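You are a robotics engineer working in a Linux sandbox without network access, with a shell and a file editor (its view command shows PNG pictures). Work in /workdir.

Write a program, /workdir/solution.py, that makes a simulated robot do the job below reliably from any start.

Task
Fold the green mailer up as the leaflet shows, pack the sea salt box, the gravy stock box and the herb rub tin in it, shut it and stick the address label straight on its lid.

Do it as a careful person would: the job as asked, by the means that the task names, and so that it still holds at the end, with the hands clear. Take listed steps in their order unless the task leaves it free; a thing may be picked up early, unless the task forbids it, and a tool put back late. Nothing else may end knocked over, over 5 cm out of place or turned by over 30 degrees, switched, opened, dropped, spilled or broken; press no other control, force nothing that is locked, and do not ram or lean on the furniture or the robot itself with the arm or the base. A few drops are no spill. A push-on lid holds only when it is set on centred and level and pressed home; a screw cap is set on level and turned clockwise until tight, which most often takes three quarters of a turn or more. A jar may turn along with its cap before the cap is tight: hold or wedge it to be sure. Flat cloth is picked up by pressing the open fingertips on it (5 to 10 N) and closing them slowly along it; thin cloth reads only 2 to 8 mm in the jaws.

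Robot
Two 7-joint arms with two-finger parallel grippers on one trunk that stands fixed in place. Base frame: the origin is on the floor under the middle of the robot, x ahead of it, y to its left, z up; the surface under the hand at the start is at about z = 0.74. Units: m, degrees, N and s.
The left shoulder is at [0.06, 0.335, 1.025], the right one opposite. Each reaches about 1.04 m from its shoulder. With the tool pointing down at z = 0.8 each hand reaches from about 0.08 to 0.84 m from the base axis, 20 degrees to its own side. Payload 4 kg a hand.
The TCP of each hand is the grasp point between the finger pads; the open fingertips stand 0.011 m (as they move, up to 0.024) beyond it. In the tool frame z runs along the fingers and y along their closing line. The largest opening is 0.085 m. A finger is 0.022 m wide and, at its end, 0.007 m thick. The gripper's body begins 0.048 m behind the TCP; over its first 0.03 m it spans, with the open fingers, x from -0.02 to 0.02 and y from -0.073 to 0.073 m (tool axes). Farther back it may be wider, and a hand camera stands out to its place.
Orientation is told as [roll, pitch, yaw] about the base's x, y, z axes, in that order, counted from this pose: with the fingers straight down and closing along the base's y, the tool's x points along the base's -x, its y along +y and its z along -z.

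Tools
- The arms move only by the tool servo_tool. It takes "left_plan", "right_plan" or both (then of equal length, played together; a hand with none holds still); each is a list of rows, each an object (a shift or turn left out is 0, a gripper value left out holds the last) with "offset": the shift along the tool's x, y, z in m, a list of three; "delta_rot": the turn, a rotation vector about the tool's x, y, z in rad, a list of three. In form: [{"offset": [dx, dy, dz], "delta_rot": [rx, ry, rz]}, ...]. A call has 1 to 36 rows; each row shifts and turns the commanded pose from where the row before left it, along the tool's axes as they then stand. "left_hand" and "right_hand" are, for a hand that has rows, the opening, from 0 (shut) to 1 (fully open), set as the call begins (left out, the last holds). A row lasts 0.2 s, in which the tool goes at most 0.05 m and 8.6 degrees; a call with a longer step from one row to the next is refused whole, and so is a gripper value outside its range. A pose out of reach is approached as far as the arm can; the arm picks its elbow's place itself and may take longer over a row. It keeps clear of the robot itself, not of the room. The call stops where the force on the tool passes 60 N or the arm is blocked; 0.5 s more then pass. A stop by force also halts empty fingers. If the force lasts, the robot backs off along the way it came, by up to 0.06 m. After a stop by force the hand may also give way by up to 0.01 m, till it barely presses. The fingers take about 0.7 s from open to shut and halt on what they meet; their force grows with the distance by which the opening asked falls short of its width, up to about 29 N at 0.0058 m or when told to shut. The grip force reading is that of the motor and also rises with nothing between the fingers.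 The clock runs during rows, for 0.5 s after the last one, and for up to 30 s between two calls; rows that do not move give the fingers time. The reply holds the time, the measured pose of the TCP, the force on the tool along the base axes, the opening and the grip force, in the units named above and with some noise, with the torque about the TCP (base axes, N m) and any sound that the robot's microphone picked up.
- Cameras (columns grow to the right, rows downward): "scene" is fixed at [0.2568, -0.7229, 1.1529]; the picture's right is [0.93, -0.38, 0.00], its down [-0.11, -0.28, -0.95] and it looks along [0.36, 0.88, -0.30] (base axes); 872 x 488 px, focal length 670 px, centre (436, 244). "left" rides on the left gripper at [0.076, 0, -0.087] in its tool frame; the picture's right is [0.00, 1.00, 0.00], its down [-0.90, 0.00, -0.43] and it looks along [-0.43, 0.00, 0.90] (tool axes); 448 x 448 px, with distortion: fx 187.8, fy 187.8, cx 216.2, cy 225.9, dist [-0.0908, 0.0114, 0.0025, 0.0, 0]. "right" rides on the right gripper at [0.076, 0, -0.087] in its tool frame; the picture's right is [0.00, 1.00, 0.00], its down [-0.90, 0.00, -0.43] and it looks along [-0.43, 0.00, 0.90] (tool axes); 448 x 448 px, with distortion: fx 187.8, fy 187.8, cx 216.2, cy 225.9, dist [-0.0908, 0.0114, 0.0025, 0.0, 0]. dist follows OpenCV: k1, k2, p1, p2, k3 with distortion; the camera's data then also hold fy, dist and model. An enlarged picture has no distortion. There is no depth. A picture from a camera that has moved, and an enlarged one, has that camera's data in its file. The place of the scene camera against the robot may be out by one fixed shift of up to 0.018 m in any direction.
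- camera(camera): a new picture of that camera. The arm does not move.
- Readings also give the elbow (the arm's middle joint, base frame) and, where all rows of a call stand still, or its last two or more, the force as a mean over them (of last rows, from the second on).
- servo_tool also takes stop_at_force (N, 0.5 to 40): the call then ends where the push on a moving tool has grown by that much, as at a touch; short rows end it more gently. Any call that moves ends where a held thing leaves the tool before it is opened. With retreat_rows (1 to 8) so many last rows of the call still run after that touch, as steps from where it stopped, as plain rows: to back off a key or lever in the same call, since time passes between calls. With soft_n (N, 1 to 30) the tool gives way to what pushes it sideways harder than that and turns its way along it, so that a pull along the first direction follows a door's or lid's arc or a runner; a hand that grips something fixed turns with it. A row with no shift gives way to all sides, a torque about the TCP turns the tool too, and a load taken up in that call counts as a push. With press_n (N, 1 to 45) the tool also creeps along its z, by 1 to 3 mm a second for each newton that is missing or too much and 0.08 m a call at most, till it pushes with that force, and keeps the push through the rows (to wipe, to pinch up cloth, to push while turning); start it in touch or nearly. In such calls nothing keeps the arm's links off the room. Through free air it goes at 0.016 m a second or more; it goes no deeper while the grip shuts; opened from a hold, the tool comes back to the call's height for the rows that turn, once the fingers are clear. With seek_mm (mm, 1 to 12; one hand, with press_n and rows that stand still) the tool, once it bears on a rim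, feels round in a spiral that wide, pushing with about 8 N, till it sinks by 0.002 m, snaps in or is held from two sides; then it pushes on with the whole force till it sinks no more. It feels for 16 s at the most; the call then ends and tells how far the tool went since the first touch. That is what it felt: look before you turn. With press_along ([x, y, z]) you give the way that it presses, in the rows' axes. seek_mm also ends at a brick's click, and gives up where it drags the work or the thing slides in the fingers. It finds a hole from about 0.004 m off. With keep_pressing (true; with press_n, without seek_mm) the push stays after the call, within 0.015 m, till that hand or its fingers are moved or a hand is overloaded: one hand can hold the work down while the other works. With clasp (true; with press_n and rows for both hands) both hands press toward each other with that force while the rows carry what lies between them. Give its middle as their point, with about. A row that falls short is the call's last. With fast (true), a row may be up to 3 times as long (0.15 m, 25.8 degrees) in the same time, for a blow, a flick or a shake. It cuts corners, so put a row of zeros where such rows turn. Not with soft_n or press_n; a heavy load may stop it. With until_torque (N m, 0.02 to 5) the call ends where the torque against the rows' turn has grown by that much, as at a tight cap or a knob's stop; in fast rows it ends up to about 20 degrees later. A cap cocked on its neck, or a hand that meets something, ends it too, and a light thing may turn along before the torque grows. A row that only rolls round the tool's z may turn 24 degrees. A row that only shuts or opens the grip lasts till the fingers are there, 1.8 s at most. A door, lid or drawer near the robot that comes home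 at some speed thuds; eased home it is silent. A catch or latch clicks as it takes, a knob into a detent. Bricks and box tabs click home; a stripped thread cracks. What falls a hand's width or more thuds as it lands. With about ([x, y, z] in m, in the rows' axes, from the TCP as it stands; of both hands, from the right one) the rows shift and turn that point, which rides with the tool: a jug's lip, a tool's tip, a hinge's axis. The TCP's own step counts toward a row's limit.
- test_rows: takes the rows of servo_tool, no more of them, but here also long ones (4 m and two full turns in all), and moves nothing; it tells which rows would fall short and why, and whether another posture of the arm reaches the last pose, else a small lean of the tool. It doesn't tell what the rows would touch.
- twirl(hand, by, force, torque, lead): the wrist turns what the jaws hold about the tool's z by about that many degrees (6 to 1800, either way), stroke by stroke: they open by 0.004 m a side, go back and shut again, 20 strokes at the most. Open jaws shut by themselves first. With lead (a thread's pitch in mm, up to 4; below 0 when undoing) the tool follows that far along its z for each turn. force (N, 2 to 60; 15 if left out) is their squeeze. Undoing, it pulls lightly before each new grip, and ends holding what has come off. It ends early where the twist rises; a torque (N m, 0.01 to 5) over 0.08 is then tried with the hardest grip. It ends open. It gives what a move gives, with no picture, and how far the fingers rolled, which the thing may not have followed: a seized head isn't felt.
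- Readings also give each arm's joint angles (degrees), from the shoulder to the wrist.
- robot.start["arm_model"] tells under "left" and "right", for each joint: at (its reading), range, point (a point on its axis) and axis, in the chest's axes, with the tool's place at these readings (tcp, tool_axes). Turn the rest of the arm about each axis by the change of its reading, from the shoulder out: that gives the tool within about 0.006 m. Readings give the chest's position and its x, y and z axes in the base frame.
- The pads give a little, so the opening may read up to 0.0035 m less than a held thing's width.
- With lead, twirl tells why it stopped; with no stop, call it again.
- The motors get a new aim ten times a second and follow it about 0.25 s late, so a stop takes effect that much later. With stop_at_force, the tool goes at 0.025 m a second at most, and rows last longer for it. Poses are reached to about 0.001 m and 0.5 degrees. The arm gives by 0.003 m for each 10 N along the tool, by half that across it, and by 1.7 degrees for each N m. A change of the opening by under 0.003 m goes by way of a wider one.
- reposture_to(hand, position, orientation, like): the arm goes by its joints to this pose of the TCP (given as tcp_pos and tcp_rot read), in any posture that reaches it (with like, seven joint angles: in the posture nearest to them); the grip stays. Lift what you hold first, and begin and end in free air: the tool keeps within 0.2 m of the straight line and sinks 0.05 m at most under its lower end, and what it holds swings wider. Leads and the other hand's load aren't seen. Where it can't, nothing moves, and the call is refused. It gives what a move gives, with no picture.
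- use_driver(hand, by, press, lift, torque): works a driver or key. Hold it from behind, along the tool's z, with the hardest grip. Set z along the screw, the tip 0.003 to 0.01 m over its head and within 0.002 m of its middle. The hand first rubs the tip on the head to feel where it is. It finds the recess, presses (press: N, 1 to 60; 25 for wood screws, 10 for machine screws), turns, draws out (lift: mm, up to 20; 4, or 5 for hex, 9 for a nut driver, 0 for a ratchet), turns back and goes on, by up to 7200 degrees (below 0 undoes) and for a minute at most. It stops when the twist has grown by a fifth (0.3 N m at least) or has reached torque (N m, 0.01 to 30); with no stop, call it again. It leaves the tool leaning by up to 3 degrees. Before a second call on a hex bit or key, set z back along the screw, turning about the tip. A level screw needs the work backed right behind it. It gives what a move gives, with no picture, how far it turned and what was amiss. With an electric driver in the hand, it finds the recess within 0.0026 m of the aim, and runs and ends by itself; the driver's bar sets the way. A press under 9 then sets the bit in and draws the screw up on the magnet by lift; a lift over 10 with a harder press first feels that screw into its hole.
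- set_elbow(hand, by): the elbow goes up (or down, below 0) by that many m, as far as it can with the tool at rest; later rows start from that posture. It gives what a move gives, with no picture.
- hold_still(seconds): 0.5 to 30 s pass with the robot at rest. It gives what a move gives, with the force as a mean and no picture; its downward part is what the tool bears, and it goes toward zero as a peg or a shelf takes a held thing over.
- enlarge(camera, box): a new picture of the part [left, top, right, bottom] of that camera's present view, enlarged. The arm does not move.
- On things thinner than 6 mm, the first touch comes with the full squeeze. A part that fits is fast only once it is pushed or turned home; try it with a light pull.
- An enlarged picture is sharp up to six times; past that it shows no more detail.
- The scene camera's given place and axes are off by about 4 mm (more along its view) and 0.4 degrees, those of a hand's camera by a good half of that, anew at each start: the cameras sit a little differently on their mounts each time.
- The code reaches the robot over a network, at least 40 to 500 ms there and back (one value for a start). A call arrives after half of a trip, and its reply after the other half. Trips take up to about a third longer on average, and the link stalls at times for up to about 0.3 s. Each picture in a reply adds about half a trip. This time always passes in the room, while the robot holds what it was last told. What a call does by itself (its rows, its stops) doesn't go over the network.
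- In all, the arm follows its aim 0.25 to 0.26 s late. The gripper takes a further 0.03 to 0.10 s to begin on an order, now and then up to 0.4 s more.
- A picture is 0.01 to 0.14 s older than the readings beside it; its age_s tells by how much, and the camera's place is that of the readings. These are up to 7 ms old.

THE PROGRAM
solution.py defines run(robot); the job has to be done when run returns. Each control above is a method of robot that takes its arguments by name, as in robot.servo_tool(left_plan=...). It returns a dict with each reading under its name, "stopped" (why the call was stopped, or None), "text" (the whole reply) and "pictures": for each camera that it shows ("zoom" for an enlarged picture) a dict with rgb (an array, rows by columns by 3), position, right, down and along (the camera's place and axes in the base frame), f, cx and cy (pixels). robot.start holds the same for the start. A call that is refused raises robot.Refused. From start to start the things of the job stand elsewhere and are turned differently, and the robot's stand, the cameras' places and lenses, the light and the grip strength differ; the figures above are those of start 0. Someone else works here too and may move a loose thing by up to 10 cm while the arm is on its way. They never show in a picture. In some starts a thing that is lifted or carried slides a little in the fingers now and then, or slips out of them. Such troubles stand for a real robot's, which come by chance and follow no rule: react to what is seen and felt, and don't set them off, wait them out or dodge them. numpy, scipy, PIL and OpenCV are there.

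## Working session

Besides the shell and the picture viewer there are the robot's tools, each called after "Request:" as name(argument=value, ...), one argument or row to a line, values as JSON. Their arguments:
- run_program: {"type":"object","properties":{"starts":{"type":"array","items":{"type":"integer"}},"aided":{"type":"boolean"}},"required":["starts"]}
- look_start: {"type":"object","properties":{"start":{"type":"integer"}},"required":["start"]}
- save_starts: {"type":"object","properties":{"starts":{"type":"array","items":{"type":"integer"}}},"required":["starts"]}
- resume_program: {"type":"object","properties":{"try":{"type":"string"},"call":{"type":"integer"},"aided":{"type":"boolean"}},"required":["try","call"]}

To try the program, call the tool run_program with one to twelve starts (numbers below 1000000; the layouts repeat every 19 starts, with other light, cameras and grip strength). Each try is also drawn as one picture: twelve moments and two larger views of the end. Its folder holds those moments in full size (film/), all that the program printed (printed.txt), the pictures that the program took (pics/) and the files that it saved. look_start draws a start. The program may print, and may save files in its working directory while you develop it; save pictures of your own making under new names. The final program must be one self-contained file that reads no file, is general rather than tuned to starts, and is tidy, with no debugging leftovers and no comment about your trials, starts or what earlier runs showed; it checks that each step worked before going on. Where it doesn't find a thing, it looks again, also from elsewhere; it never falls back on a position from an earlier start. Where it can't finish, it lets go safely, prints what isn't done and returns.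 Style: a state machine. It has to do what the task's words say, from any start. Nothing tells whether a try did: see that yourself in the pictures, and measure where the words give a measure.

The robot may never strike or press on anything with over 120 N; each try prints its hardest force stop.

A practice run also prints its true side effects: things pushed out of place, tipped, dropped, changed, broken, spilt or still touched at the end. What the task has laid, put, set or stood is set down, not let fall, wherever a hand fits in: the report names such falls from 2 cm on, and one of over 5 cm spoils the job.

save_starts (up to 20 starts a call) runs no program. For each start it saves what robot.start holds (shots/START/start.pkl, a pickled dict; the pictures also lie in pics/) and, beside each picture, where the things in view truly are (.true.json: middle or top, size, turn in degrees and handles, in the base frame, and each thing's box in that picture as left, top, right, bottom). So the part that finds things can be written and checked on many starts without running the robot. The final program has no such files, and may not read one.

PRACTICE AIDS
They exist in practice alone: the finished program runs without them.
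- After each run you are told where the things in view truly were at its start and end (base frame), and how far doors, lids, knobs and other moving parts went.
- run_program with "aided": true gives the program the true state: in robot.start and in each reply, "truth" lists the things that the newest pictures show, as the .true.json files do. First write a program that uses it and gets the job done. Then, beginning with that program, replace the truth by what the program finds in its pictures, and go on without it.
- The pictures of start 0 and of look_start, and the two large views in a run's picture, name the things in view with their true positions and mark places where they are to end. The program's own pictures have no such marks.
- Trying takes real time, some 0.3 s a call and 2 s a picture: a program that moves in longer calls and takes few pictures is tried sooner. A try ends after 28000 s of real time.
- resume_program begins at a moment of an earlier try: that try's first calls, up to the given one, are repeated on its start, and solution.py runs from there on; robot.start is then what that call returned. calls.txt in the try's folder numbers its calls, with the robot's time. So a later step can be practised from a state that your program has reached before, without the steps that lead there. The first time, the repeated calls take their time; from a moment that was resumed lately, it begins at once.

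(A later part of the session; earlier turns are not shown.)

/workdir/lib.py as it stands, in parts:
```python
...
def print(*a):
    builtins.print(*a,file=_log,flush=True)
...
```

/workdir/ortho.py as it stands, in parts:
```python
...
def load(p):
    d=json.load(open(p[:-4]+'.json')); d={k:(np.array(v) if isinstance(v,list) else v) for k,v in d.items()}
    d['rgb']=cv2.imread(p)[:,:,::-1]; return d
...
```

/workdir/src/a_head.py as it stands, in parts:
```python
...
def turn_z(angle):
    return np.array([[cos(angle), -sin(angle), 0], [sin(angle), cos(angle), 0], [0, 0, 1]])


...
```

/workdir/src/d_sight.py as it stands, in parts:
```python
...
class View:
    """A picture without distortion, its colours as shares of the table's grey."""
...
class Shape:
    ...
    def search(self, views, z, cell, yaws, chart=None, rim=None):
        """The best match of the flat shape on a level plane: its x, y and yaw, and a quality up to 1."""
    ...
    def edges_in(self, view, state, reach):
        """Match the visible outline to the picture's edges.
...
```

```bash
cd /workdir; cat src/g_pack.py src/h_shut.py dev.py build.py exp_label.py vlib.py /tmp/t1.py exp.py
```

```text
# ---------------------------------------------------------------------------- packing

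# `place` is where it is set down in the mailer, `push_to` the u to which it is then slid, `hold_at`
# how far in front of its middle the fingers take it and `lean` how far the wrist leans forward.
Good = namedtuple("Good", "name length width height place push_to hold_at lean")
GOODS = (Good("sea salt box", 0.070, 0.046, 0.018, (-0.016, 0.004), -0.054, 0.0, 0),
         Good("herb rub tin", 0.052, 0.052, 0.018, (0.018, 0.022), 0.051, 0.0, 11),
         Good("gravy stock box", 0.075, 0.040, 0.017, (0.002, 0.004), None, 0.015, 0))
GRIP_HEIGHT = 0.008


class Packer(Folder):
    def grasp_for(self, good, seen):
        """The frame of the thing, with v away from the hand's camera, and the lean of the wrist."""
        toward = heading(SHOULDER["left"] - seen.origin)
        cameras = [toward] if good.length == good.width else [seen.yaw, seen.yaw + 180]
        for lean in range(good.lean, 23, 2):
            for camera in sorted(cameras, key=lambda c: abs(wrap(c - 150))):
                frame = Frame(*seen.origin, camera - TO_FRONT)
                aim = frame.aim((0, -good.hold_at, GRIP_HEIGHT), TO_FRONT, (0, -lean))
                if np.allclose(within_reach("left", aim).lean, aim.lean, atol=2):
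                    return frame, lean
        raise Trouble(f"the {good.name} is out of reach")

    def pick(self, good):
        arms = self.arms
        frame, lean = self.grasp_for(good, self.sight(good))
        tip = fingertips(good.width)

        def at(w):
            return frame.aim((0, -good.hold_at, w), TO_FRONT, (0, -lean), tip)

        self.travel({"left": at(0.04)}, 0.12, {"left": min(FULL_OPENING, good.width + 0.028)})
        arms.go("left", at(GRIP_HEIGHT), step=0.015)
        arms.stay("left", 3, grip=0.0)
        self.note("gripped", ["left"])
        arms.go("left", at(0.04), at(0.12))
        if abs(arms.opening("left") - good.width) > 0.006:
            raise Trouble(f"the {good.name} is not in the hand")
        return lean

    def put_in(self, good, lean):
        arms, box = self.arms, self.box
        u, v = good.place
        tip = fingertips(good.width)

        def at(w, v=v):
            return box.aim((u, v - good.hold_at, w + CARD + GRIP_HEIGHT), TO_FRONT, (0, -lean), tip)

        arms.go("left", at(0.11, -0.02)._replace(point=box.to_base((-0.17, -0.03, 0.12))), at(0.11, -0.02), at(0.075, 0))
        arms.settle("left")
        arms.go("left", at(0.012), step=0.02)
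        self.note("low", ["left"])
        touched = arms.go("left", at(-0.005), step=0.003, stop_at_force=2.5)
        self.note(f"down {touched}", ["left"])
        arms.stay("left", 3, grip=good.width + 0.007)
        arms.go("left", at(0.03), step=0.015)
        if good.push_to is not None:
            side = np.sign(good.push_to)

            def behind(u, w, clear=0.0):
                return box.aim((u - side * (good.width / 2 + PAD_THICKNESS + clear), v, w), TO_FRONT, (side * -4, -lean))

            arms.go("left", behind(u, 0.04, 0.008), behind(u, 0.04, 0.008), behind(u, 0.04, 0.008), grip=0.0, step=0.015)
            arms.go("left", behind(u, 0.016, 0.006), behind(good.push_to, 0.016), step=0.008)
            self.note("pushed", ["left"])
            arms.go("left", behind(good.push_to, 0.03, 0.008))
        arms.go("left", at(0.06, 0), at(0.11, -0.02), at(0.11, -0.02)._replace(point=box.to_base((-0.17, -0.03, 0.12))))


# ---------------------------------------------------------------------------- shutting

LID_HINGE = vec(0, 0.062, WALL + HINGE_W)
RIM = 0.0765


def ray(angle):
    """A direction across the mailer: 0 is toward the back, 90 up and 180 toward the front."""
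    return vec(0, cos(angle), sin(angle))


def on_lid(lid, along, above=0.0):
    """A point of the lid, where that points along the ray `lid`."""
    return LID_HINGE + along * ray(lid) + above * ray(lid - 90)


def on_tuck(lid, tuck, along, above=0.0):
    """A point of the tuck flap, where that is folded by the angle `tuck`."""
    return on_lid(lid, LID) + along * ray(lid + tuck) + above * ray(lid + tuck - 90)


class Shutter(Packer):
    def bear_down(self, hand, force, stiffness):
        """Lower a hand that is on the mailer till it presses with that force; tells how far it went."""
        total = 0
        for _ in range(4):
            missing = force - self.arms.force(hand)[2]
            if missing < 0.25 * force:
                return total
            aim = self.arms.aim(hand)
            drop = min(missing / stiffness, 0.006)
            self.arms.go(hand, *[aim._replace(point=aim.point - vec(0, 0, drop))] * 3)
            total += drop
        raise Trouble("the mailer could not be held down")

    def hold_rim(self, hand, lean):
        """Hold the mailer down by the top of a side wall."""
        arms, side = self.arms, SIDE[hand]

        def at(out, up):
            return self.box.aim((side * (0.0945 + out), -0.015, RIM + up), OUTWARD[OTHER[hand]], (side * lean, 0), fingertips(0, -PAD_HALF_WIDTH))

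        arms.go(hand, at(0.12, 0.04), at(0, 0.008), grip=0.0)
        arms.settle(hand)
        arms.go(hand, at(0, 0.003), *[at(0, -0.003)] * 3, step=0.005)
        self.bear_down(hand, 16, 2200)
        self.note("rim held")

    def leave_rim(self, hand):
        self.arms.shift(hand, vec(0, 0, 0.02), step=0.012)
        self.arms.shift(hand, self.box.axes @ vec(SIDE[hand] * 0.12, 0, 0.03))

    def tuck_hold(self, hand, lid, tuck, out=0.0, sag=0.0):
        """The aim of a level hand that holds the end of the tuck flap."""
        side = SIDE[hand]
        point = on_tuck(lid, tuck, 0.032) + vec(side * (0.062 + out), 0, 0) - sag * ray(lid)
        return self.box.aim(point, 90 - side * (180 - lid - tuck), (side * 90, 0))

    def take_tuck(self, hand, lid, tuck, opening):
        arms = self.arms
        arms.go(hand, self.tuck_hold(hand, lid, tuck, 0.15), self.tuck_hold(hand, lid, tuck, 0.04), grip=opening)
        arms.settle(hand)
        arms.go(hand, self.tuck_hold(hand, lid, tuck), step=0.02)
        arms.stay(hand, 3, grip=0.0)
        self.note("tuck taken")
        if not 0.001 < arms.opening(hand) < 0.008:
            raise Trouble("the tuck flap is not in the hand")

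    def leave_tuck(self, hand):
        self.arms.stay(hand, 2, grip=0.022)
        self.arms.shift(hand, self.box.axes @ vec(SIDE[hand] * 0.15, 0, 0))

    def fold_wing(self, hand, lid):
        """Push a wing round till it nearly lies on the lid."""
        arms, box, side = self.arms, self.box, SIDE[hand]
        outward, inward = vec(side, 0, 0), ray(lid + 90)

        def at(a, radius=0.05):
            normal = sin(a) * outward - cos(a) * inward
            point = on_lid(lid, 0.062) + WING_HINGE * outward + radius * (cos(a) * outward + sin(a) * inward)
            point += (HINGE_W + PAD_HALF_WIDTH * abs(cos(a))) * normal
            return box.aim(point, TO_BACK, (side * 80, np.interp(a, [0, 90, 170], [10, 0, -16])))

        arms.go(hand, at(-15, 0.14), at(-30, 0.06), grip=0.0)
        arms.settle(hand)
        arms.go(hand, *[at(a) for a in sweep(-25, 172, 12)], step=0.012)
        self.note("wing pushed")
        arms.go(hand, *[at(a) for a in sweep(172, 70, 15)], at(70)._replace(point=at(70).point + box.axes @ outward * 0.1), step=0.02)
        self.note("wing folded")

    def fold_flaps(self):
        arms = self.arms
        self.hold_rim("right", 45)
        self.take_tuck("left", 90, 0, 0.075)
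        arms.go("left", *[self.tuck_hold("left", 90, f, sag=0.002) for f in sweep(0, 115, 8)])
        self.note("rolled")
        arms.go("left", *[self.tuck_hold("left", 90, f) for f in sweep(115, 55, 8)])
        self.bear_down("left", 9, 1500)
        self.leave_rim("right")
        self.note("borne")
        self.fold_wing("right", 90)
        self.take_tuck("right", 90, 55, 0.022)
        self.bear_down("right", 9, 1500)
        self.leave_tuck("left")
        self.note("swapped")
        self.fold_wing("left", 90)

    def astride(self, lid, tuck, clear=0.0):
        """The right hand with one fingertip on the lid and one on the tuck flap, and its opening."""
        back = on_lid(lid, LID - 0.048, HINGE_W + clear)
        front = on_tuck(lid, tuck, np.interp(tuck, [62, 110], [0.036, 0.025]), HINGE_W + clear)
        opening = np.linalg.norm(back - front)
        lean = np.degrees(np.arctan2(front[2] - back[2], back[1] - front[1]))
        return self.box.aim((back + front) / 2, TO_RIGHT, (0, lean), fingertips(opening)), opening

    def shut_lid(self):
        arms, box = self.arms, self.box
        self.hold_rim("left", 82)
        for first, last in ((90, 115), (115, 125), (125, 145)):
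            arms.go("right", *[self.tuck_hold("right", a, np.interp(a, [90, 145], [55, 65])) for a in sweep(first, last, 3)], step=0.012)
            self.note(f"lid {last}")
        arms.go("right", *[self.tuck_hold("right", a, 62) for a in sweep(145, 120, 5)], step=0.02)
        self.leave_tuck("right")
        self.note("let go")
        aim, opening = self.astride(118, 62, 0.004)
        above = aim._replace(point=aim.point - 0.06 * pose_of(aim)[1][:, 2])
        arms.go("right", above._replace(point=above.point + box.axes @ vec(0.18, 0, 0)), above, grip=opening)
        arms.settle("right")
        arms.go("right", *[self.astride(a, 62, 0.004)[0] for a in sweep(118, 138, 4)], step=0.012)
        self.note("astride")
        for tuck in (78, 94, 110):
            aim, opening = self.astride(138, tuck)
            arms.go("right", aim, aim, grip=opening)
            self.note(f"tuck {tuck}")
        for first, last in ((138, 150), (150, 158), (158, 165)):
            arms.go("right", *[self.astride(a, 110)[0] for a in sweep(first, last, 2)], step=0.005)
            self.note(f"lid {last}")
        self.snap(size=.17)

        def pressing(lid, lean):
            tip = fingertips(0.075, y=-0.075 / 2)
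            return box.aim(on_lid(lid, LID - 0.048, HINGE_W), TO_RIGHT, (0, lean), tip)

        arms.go("right", pressing(165, -15), pressing(165, -5), grip=0.075, step=0.008)
        self.note("opened")
        for first, last in ((165, 172), (172, 179), (179, 184)):
            arms.go("right", *[pressing(a, 0) for a in sweep(first, last, 3)], step=0.005)
            self.note(f"lid {last}", ["right"])
        arms.shift("right", vec(0, 0, 0.06), step=0.012)
        arms.shift("right", box.axes @ vec(0.2, 0, 0))
        self.note("shut")
# ---- dev shim
import builtins,time
np.set_printoptions(precision=4,suppress=True,linewidth=220)
_log=open('log.txt','w')
def log(*a): builtins.print(*a,file=_log,flush=True)
SHORT={'back wall':'B','front wall':'F','lid':'L','tuck flap':'T','left back ear':'lbe','left front ear':'lfe','right back ear':'rbe','right front ear':'rfe','left outer wall':'lo','left wall top':'lt','left inner wall':'li','right outer wall':'ro','right wall top':'rt','right inner wall':'ri','left lid wing':'lw','right lid wing':'rw'}
LOOK=True;HIDE=()
class Spy:
    def __init__(s,robot): s.r=robot;s.start=robot.start;s.Refused=robot.Refused;s.T={};s.fresh=set();s.n=0;s.see(robot.start);s.sc=(robot.start.get('pictures') or {}).get('scene')
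    def see(s,r):
        if r.get('truth'): s.fresh=set()
        for t in r.get('truth') or []:
            n=t['name'].replace('green mailer ','');s.T[n]=t;s.fresh.add(n)
    def __getattr__(s,name):
        def f(**kw):
            r=getattr(s.r,name)(**kw);s.see(r);s.n+=1
            if name not in('camera','enlarge'):
                extra=[l for l in r['text'].split('\n') if not l.startswith(('clock','left_','right_','chest','left joints allow','right joints allow','truth')) and 'as much as was asked' not in l]
                if extra: log('   >>',s.n,' | '.join(extra)[:260])
            return r
        return f
class DevMixin:
    def locate(s,*a,**k):
        if s.arms.robot.n: s.arms.robot.camera(camera='scene')
        m=s.arms.robot.T['green mailer'];s.box=Frame(m['centre'][0],m['centre'][1],.74,m['yaw'])
    def note(s,tag,hands=HANDS,joints=False):
        sp=s.arms.robot
        if LOOK: sp.camera(camera='scene')
        m=sp.T.get('green mailer');out=[f"{tag} #{sp.n} t{s.arms.reading['clock']:.0f}"]
        for h in hands:
            out.append(f"{h[0]}{(s.box.to_local(s.arms.tip(h))*1e3).round().astype(int).tolist()} F{(s.arms.force(h)@s.box.axes).round(1).tolist()} o{s.arms.opening(h)*1e3:.0f}".replace(', ',','))
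            if joints: out.append(str(np.round(s.arms.reading[h+'_joint angles']).astype(int).tolist()).replace(' ',''))
        if m: out.append(f"box{(s.box.to_local(m['centre'])*1e3).round().astype(int).tolist()} y{m['yaw']-s.box.yaw:.0f} t{m['tilt']}".replace(', ',','))
        out.append(' '.join(f"{v}{'=' if k in sp.fresh else '~'}{sp.T[k]['now']:.0f}" for k,v in SHORT.items() if k in sp.T and v not in HIDE and abs(sp.T[k]['now'])>1.5))
        log(*out)
    def sight(s,good):
        t=s.arms.robot.T[good.name];return Frame(t['centre'][0],t['centre'][1],.74,t['yaw'])
    def goods(s):
        s.arms.robot.camera(camera='left')
        for g in GOODS:
            t=s.arms.robot.T[g.name];log('  ',g.name,g.name in s.arms.robot.fresh,(s.box.to_local(t['centre'])*1e3).round().tolist(),round(t['yaw']-s.box.yaw),t['tilt'])
    def snap(s,P=(0,0,.06),size=.25):
        sp=s.arms.robot
        if sp.sc is None: sp.sc=sp.camera(camera='scene')['pictures']['scene']
        c=sp.sc;d=s.box.to_base(P)-c['position'];z=d@c['along'];u=c['f']*(d@c['right'])/z+c['cx'];v=c['f']*(d@c['down'])/z+c['cy'];w=size*c['f']/z;h=w*488/872
        sp.enlarge(camera='scene',box=[int(max(0,u-w)),int(max(0,v-h)),int(min(872,u+w)),int(min(488,v+h))])
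#!/usr/bin/env python3
import sys,glob
s=''.join(open(f).read() for f in sorted(glob.glob('/workdir/src/*.py')))
if sys.argv[1]!='final': s+=open('/workdir/dev.py').read()+open('/workdir/'+(sys.argv[2] if len(sys.argv)>2 else 'exp.py')).read()
compile(s,'s','exec');open('/workdir/solution.py','w').write(s.rstrip()+'\n')
HIDE='lbe lfe rbe rfe lo ro li ri lt rt lw rw F B'.split()
class D(DevMixin,Shutter): pass
def run(robot):
    d=D(Arms(Spy(robot)));a=d.arms;sp=a.robot;sp.camera(camera='scene');b=d.box=Frame(.449,-.005,.74,-89)
    def lab(tag,fr,cam='scene'):
        sp.camera(camera=cam);t=sp.T['address label'];log(tag,sp.n,'address label' in sp.fresh,(fr.to_local(t['centre'])*1e3).round(),round(t['yaw']-fr.yaw),t['tilt'],((vec(*t['foot_top_z'])-fr.origin[2])*1e3).round(),'F',(a.force('right')@fr.axes).round(1),'L',(a.force('left')@fr.axes).round(1),a.opening('right'),sp.T['lid']['now'],(b.to_local(sp.T['lid']['centre'])*1e3).round(),(fr.to_local(a.tip('left'))*1e3).round())
    try:
        a.go('left',b.aim((-.3,0.05,.25),TO_LEFT))
        t=sp.T['address label'];fr=Frame(*t['centre'],t['yaw'])
        al=80;g=vec(.027,-.037,0);P=vec(.0153,-.0153,0)
        def hold(f,off=(0,0,0),A=0,B=0):
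            aim=f.aim((0,0,0),al,90*vec(sin(al),-cos(al)))
            pl,ax=pose_of(aim);R=turn(f.axes[:,1],-A)@turn(f.axes[:,0],-B)
            return aim_of((f.to_base(P+off)+R@f.axes@(g-P)-R@ax@fingertips(),R@ax),fingertips())
        a.go('right',hold(fr,(.05,-.04,.03)),hold(fr,(0,-.025,0)),grip=.016);a.settle('right');a.go('right',hold(fr),step=.015)
        a.stay('right',4,grip=0);lab('grip',fr)
        a.go('right',hold(fr,(0,0,.01)),step=.003);lab('peeled',fr)
        a.go('right',hold(fr,(-.005,0,.04)),hold(fr,(0,-.02,.1)),step=.012);lab('hanging',fr)
        T=Frame(*b.to_base((.03,.003,.074)),b.yaw)
        A,B=22,0
        a.go('right',hold(T,(0,0,.09),A,B));a.settle('right');lab('tilted',T);d.note('q',['right'],True);d.snap(b.to_local(T.origin)+[0,0,.04],.15)
        for w in (55,30,12,3):
            a.go('right',*[hold(T,(0,0,w/1000),A,B)]*2,step=.01);lab(f' down {w}',T)
            if w in (55,3): d.snap(b.to_local(T.origin)+[0,0,.02],.13)
            if np.linalg.norm(a.force('right'))>12: break
        L=lambda u,v,w: T.aim((u,v,w),TO_BACK,(-40,10))
        a.go('left',L(-.06,0,.08),L(0,.003,.015),grip=0);a.settle('left');a.go('left',*[L(0,.003,-.003)]*2,step=.005);d.bear_down('left',10,2000);lab('held',T)
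        d.snap(b.to_local(T.origin)+[0,0,.02],.13)
        a.stay('right',4,grip=.008);lab('open',T)
        back=-pose_of(hold(T,(0,0,0),A,B))[1][:,2];back[2]=0.2
        for k in range(6):
            a.shift('right',back*(.003 if k<4 else .012),step=.01);lab('out',T)
        d.snap(b.to_local(T.origin)+[0,0,.02],.13)
        a.shift('right',back*.1+[0,0,.03]);a.shift('left',vec(0,0,.05));lab('gone',T)
        d.snap(b.to_local(T.origin)+[0,0,.02],.13)
    except Trouble as e: log('TROUBLE',e);d.snap();d.note('end',joints=True)
import sys,glob,json,pickle,time
exec(''.join(open(f).read() for f in sorted(glob.glob('/workdir/src/[a-e]_*.py'))))
np.set_printoptions(precision=4,suppress=True,linewidth=200)
def overlay(view,shape,state,scale=2,reach=2.5):
    im=np.clip(view.rgb*210,0,255).astype(np.uint8)[:,:,::-1];im=cv2.resize(im,None,fx=scale,fy=scale,interpolation=cv2.INTER_CUBIC)
    f=lambda p:np.round(((np.clip(p,-3000,3000)+.5)*scale-.5)*16).astype(np.int32)
    for o in view.project(shape.outlines(state)): cv2.polylines(im,[f(o)],True,(255,0,255),1,cv2.LINE_AA,4)
    idx,miss,_,n=shape.edges_in(view,state,reach)
    for p,m in zip(view.project(shape.points(state)[idx]),miss): cv2.circle(im,tuple(map(int,f(p))),28,(0,255,255) if abs(m)<.6 else (0,0,255) if m>0 else (255,0,0),-1,cv2.LINE_AA,4)
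    return im
exec(open('/workdir/vlib.py').read())
for st in (0,5):
    D=pickle.load(open(f'/workdir/runs/061_start{st}/survey.pkl','rb'));M={c:np.zeros(6) for c in CAMERAS}
    t=time.process_time();V=[View(c,p,M[c]) for tag,c,p,_ in D if tag!='z'];t1=time.process_time()
    p,q=MAILER.search([v for v in V if v.camera!='scene'],.743,.007,range(0,360,6));t2=time.process_time()
    s=np.r_[p[:2],.74,p[2],np.zeros(16)];sp=np.r_[.02,.02,0,5,np.zeros(16)]
    s,d,sh=MAILER.fit(s,sp,V,True,(12,9,7,5,3.5,2.5,2,2,2));t3=time.process_time()
    T={x['name']:x for _,_,_,tr in D for x in tr or []}
    print(st,p,q,s[:4],d[:4],sh,T['green mailer']['centre'],T['green mailer']['yaw'],t1-t,t2-t1,t3-t2);print(M)
    fr=Frame(s[0],s[1],.74,s[3]);print({k[13:]:(fr.to_local(v['centre'])[:2]*1e3).round(1).tolist() for k,v in T.items() if k.startswith('green')})
Z=[View(c,p,M[c]) for tag,c,p,_ in D if tag=='z']
ims=[overlay(V[4],MAILER,s)[60:700,100:900],overlay(V[5],MAILER,s)[60:700,200:1000],overlay(Z[0],MAILER,s,2,6)[:640,:800],overlay(Z[2],MAILER,s,2,6)[:640,:800]]
cv2.imwrite('/workdir/m0.png',np.vstack([np.hstack(ims[:2]),np.hstack(ims[2:])]))
import pickle
def run(robot):
    a=Arms(robot);out=[]
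    def shot(tag,cams,zoom=False):
        for c in cams:
            r=robot.camera(camera=c);out.append((tag,c,r['pictures'][c],r.get('truth')))
    W=Frame(0,0,0,0)
    for c,p in robot.start['pictures'].items(): out.append(('s0',c,p,robot.start.get('truth')))
    a.move({'left':[W.aim((.55,.36,1.0),90)],'right':[W.aim((.5,-.02,1.0),90)]},{'left':0,'right':0});shot('s1',HANDS)
    a.move({'left':[W.aim((.55,.28,1.0),0)],'right':[W.aim((.55,-.12,1.0),0)]});shot('s2',HANDS)
    for box in ((130,90,290,250),(270,90,430,250),(130,200,290,360),(270,200,430,360)):
        r=robot.enlarge(camera='right',box=list(box));out.append(('z','right',r['pictures']['zoom'],None))
    pickle.dump(out,open('survey.pkl','wb'))
```

```bash
cd /workdir; sed -i "s/if k.startswith('green')})/if k.startswith('green') and 'centre' in v})/" /tmp/t1.py; python3 /tmp/t1.py
```

```text
0 [  0.471   0.124 276.   ] 0.8049533 [  0.4739   0.1186   0.74   279.1876] [0.0002 0.0002 0.     0.0397] 0.9339449541284404 [0.474, 0.119, 0.741] -81.0 0.24852199799999997 0.14746857700000005 0.19945908699999992
{'left': array([ 0.0013, -0.0013, -0.0001, -0.0038,  0.0015, -0.0045]), 'right': array([ 0.003 , -0.0016,  0.    , -0.0042,  0.0064, -0.0071]), 'scene': array([-0.0067,  0.0005, -0.0001, -0.0019, -0.002 ,  0.0002])}
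{'': [-0.4, 0.2], 'right front ear': [121.2, -93.4], 'left inner wall': [-214.1, 0.3], 'front wall': [0.4, -95.1], 'right outer wall': [135.4, 0.5], 'right wall top': [174.8, 0.2], 'right inner wall': [214.3, -0.1], 'left wall top': [-174.7, 0.0], 'left outer wall': [-135.1, 0.7], 'right back ear': [121.1, 94.0], 'left back ear': [-120.9, 94.7], 'left lid wing': [-113.6, 189.7], 'back wall': [-0.1, 96.4]}
5 [  0.583   0.103 114.   ] 0.81363505 [  0.585    0.1107   0.74   116.9791] [0.0002 0.0002 0.     0.0407] 0.9125151883353585 [0.585, 0.111, 0.741] 117.0 0.271574934 0.15192348900000008 0.211237401
{'left': array([ 0.001 ,  0.0008, -0.0029,  0.0004,  0.0023,  0.0024]), 'right': array([ 0.0031,  0.0008, -0.0044, -0.0016,  0.0011, -0.0006]), 'scene': array([-0.0061,  0.    ,  0.0064,  0.0046, -0.0024,  0.003 ])}
{'': [0.3, -0.2], 'tuck flap': [0.1, 279.3], 'lid': [0.3, 189.4], 'left lid wing': [-114.2, 189.4], 'right lid wing': [114.8, 189.5], 'back wall': [0.5, 95.1], 'left back ear': [-121.1, 94.2], 'right back ear': [122.2, 93.8], 'right inner wall': [215.0, 0.5], 'right wall top': [175.6, 0.3], 'right front ear': [122.1, -93.6], 'right outer wall': [136.2, 0.2], 'left outer wall': [-134.3, -0.1], 'left wall top': [-174.1, -1.2], 'left inner wall': [-213.0, -0.4]}
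```

View /workdir/start0/pics/000_scene.png

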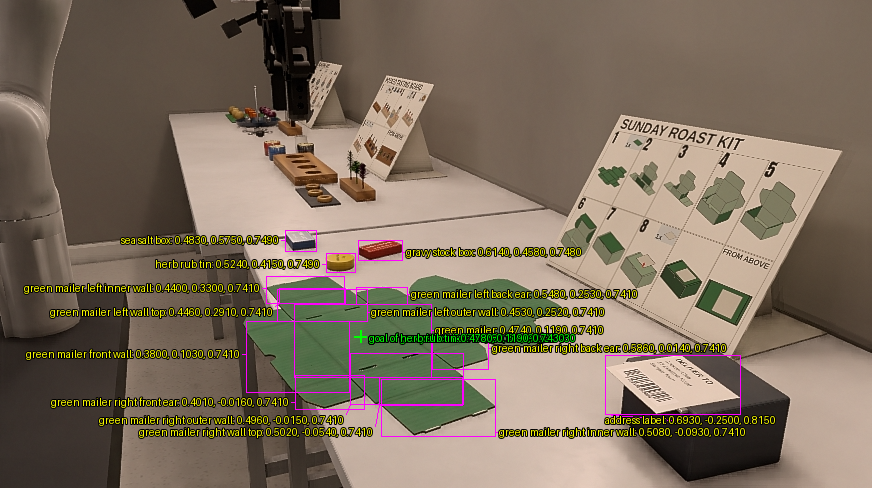

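View /workdir/m0.png

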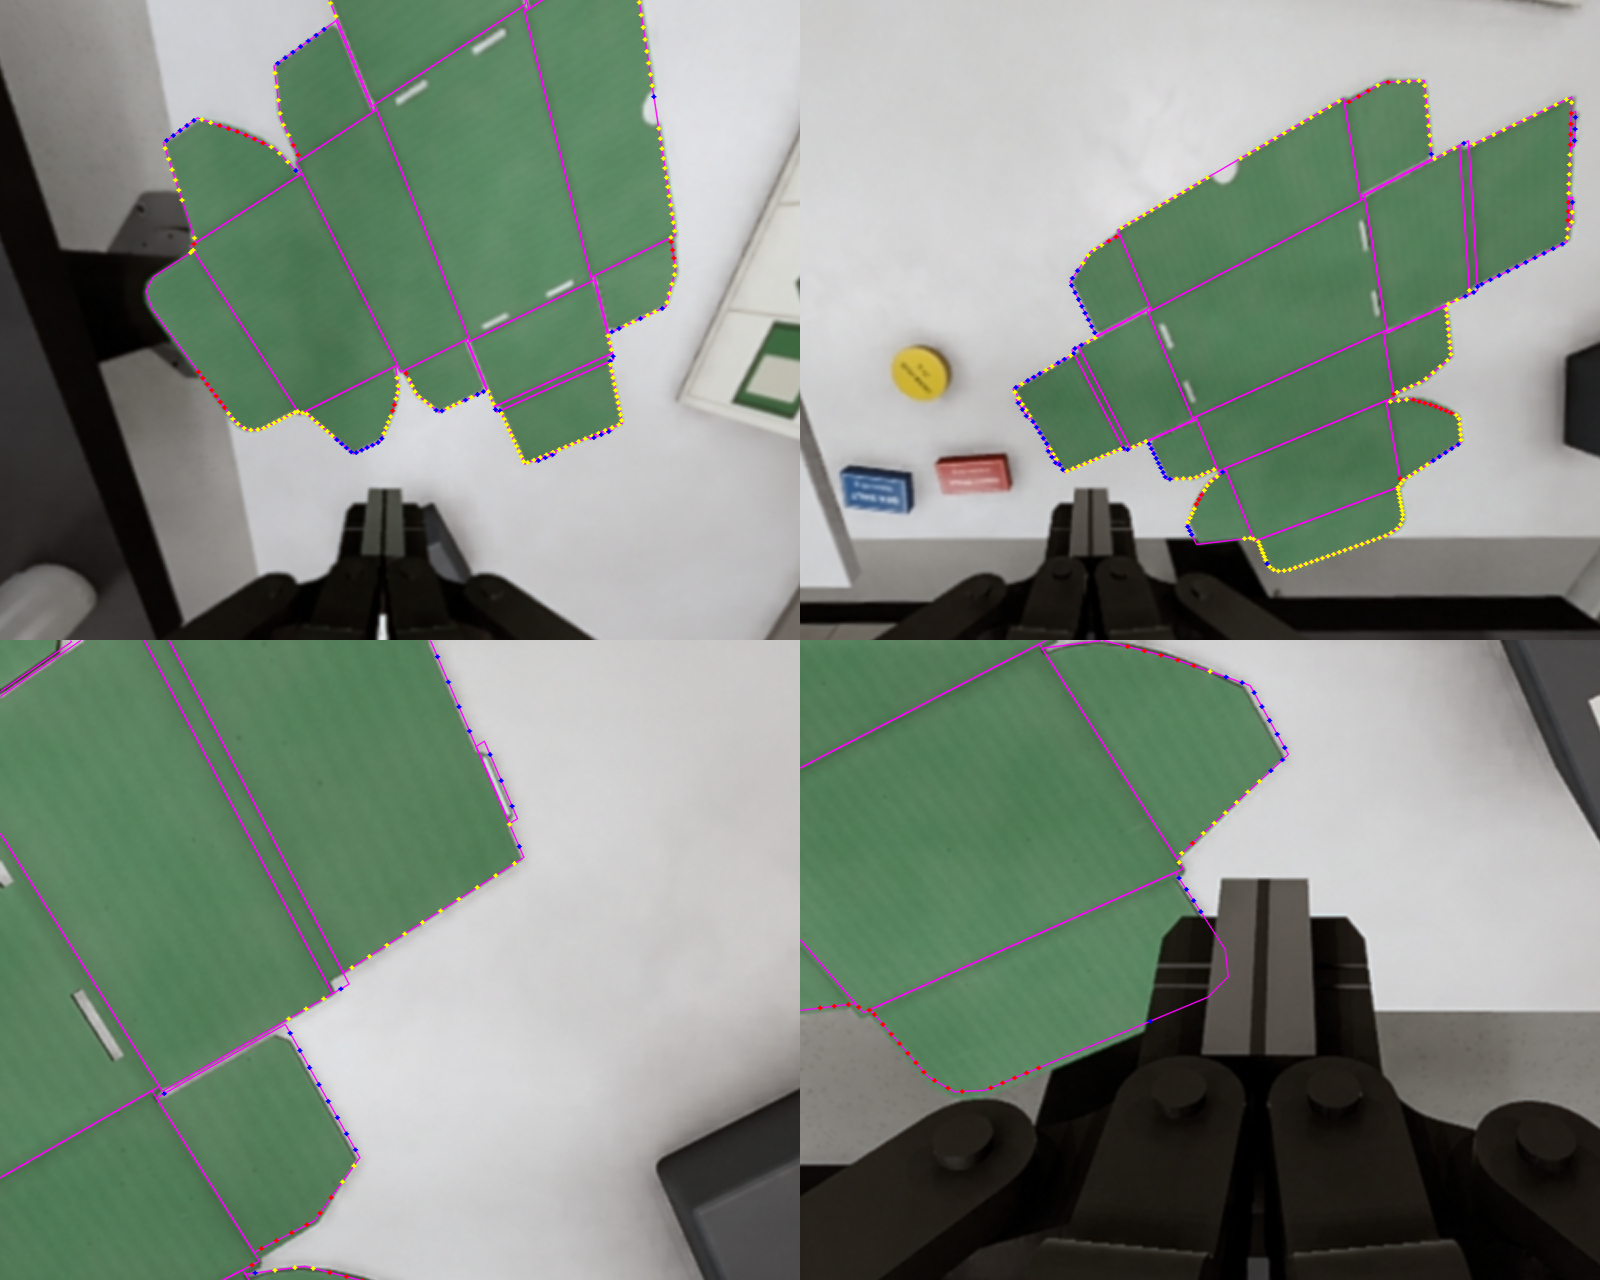

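```bash
cd /workdir; cat > /tmp/t2.py <<'E'
exec(open('/workdir/vlib.py').read())
import collections
acc=collections.defaultdict(list)
for st in (0,5):
    D=pickle.load(open(f'/workdir/runs/061_start{st}/survey.pkl','rb'));M={c:np.zeros(6) for c in CAMERAS}
    V=[View(c,p,M[c]) for tag,c,p,_ in D]
    p,q=MAILER.search([v for v in V[:7] if v.camera!='scene'],.743,.007,range(0,360,6))
    s=np.r_[p[:2],.74,p[2],np.zeros(16)];sp=np.r_[.02,.02,0,5,np.zeros(16)]
    s,d,sh=MAILER.fit(s,sp,V[:7],True,(12,9,7,5,3.5,2.5,2,2,2))
    s,d,sh=MAILER.fit(s,sp,V,True,(7,5,5,4,4))
    print(s[:4],sh,M)
    out=MAILER.outwards@turn_z(s[3]).T
    for v in V:
        if v.camera=='scene': continue
        idx,miss,slope,n=MAILER.edges_in(v,s,7 if v.lens[0,0]>300 else 3)
        k=(slope*out[idx]).sum(1)
        for i,m,kk in zip(idx,miss,k):
            P=MAILER.marks[i];acc[(round(abs(P[0])*1e3),round(P[1]*1e3),tuple(np.round(MAILER.outwards[i][:2]*[np.sign(P[0]),1],1)))].append((m/kk*1e3,kk**2))
line=''
for k in sorted(acc,key=lambda k:(k[1],k[0])):
    a=np.array(acc[k]);
    if len(a)>3: line+=f"{k[0]},{k[1]}:{np.average(a[:,0],weights=a[:,1]):.1f} "
print(line)
E
python3 /tmp/t2.py
```

```text
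[  0.4737   0.1187   0.74   279.1349] 0.8849407783417935 {'left': array([ 0.0013, -0.0013, -0.0001, -0.004 ,  0.0013, -0.004 ]), 'right': array([ 0.003 , -0.0022, -0.0001, -0.0048,  0.0064, -0.0071]), 'scene': array([-0.008 ,  0.0002, -0.0005, -0.0022, -0.0008,  0.0005])}
[  0.5848   0.1109   0.74   116.9632] 0.8793686583990981 {'left': array([ 0.0008,  0.0004, -0.0027, -0.0004,  0.0024,  0.0031]), 'right': array([ 0.0037,  0.0006, -0.0043, -0.0012,  0.0007, -0.0009]), 'scene': array([-0.0062,  0.0001,  0.0062,  0.0046, -0.0022,  0.0032])}
0,-132:-8.0 7,-132:-5.6 14,-132:-0.1 21,-132:0.3 28,-132:0.3 35,-132:0.3 42,-132:0.3 49,-132:0.3 56,-132:0.2 63,-132:0.2 70,-132:0.2 77,-132:0.2 84,-132:0.2 91,-132:0.0 95,-128:1.7 98,-128:2.1 106,-128:1.4 112,-128:1.1 120,-128:0.5 126,-126:0.3 134,-123:-0.0 140,-120:-0.6 148,-117:-1.1 151,-112:-1.2 151,-105:-0.7 151,-98:-0.7 151,-92:-0.8 151,-85:-0.8 151,-79:-0.6 151,-72:-0.7 151,-65:-1.9 153,-61:-0.8 160,-61:-0.7 168,-61:-0.7 175,-61:-4.3 171,-57:0.2 178,-57:-4.8 182,-57:-1.2 189,-57:-0.9 196,-56:-0.9 203,-56:-0.8 210,-56:-0.8 218,-55:-0.8 225,-55:-0.9 232,-55:-0.9 239,-54:-0.9 246,-54:-1.0 250,-50:-0.4 250,-43:0.2 253,-39:-2.0 250,-36:0.7 253,-31:-2.1 250,-29:0.8 253,-23:-1.9 250,-22:0.7 250,-14:-0.3 250,-7:-0.3 250,0:-0.4 250,7:-0.4 250,14:-0.5 250,22:0.4 253,23:-2.1 250,29:0.8 253,31:-2.0 250,36:0.9 253,39:-2.1 250,43:-0.0 250,50:-0.4 239,54:-0.5 246,54:-0.6 218,55:-0.5 225,55:-0.5 232,55:-0.5 196,56:-0.5 203,56:-0.5 210,56:-0.4 171,57:0.5 178,57:-4.8 182,57:-0.6 189,57:-0.5 153,61:-0.5 160,61:-0.4 168,61:-0.5 175,61:-4.2 151,65:-2.3 151,72:-0.9 151,79:-0.8 151,85:-0.9 151,92:-0.8 151,98:-0.9 151,105:-0.9 151,112:-1.0 148,117:-0.8 140,120:-0.2 134,123:0.3 126,126:0.7 95,128:1.0 98,128:1.8 106,128:1.4 112,128:1.0 120,128:0.5 91,132:1.0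 91,135:-1.4 87,136:1.3 98,138:0.4 106,141:0.7 112,144:0.9 118,149:1.9 122,153:2.2 128,158:2.2 132,162:1.8 137,168:1.7 142,172:1.4 146,178:0.5 151,182:-0.6 153,188:-1.8 153,195:-1.7 153,202:-1.7 153,209:-1.7 153,216:-1.7 150,220:-1.4 143,222:-1.2 136,224:-1.0 130,227:-0.8 123,229:-0.6 117,231:-0.6 110,233:-0.4 104,236:-0.2 97,238:-0.1 90,240:0.1 87,243:1.1 84,247:0.7 83,250:-0.2 83,257:-0.3 83,263:-0.3 83,270:-0.3 83,277:-0.4 83,283:-0.3 83,290:-0.4 82,296:0.2 78,304:0.5 74,308:0.6 66,312:1.1 4,313:0.9 10,313:0.9 18,313:0.8 24,313:0.9 32,313:1.0 38,313:1.1 46,313:1.1 52,313:1.4 53,313:0.6 60,313:1.0 
```

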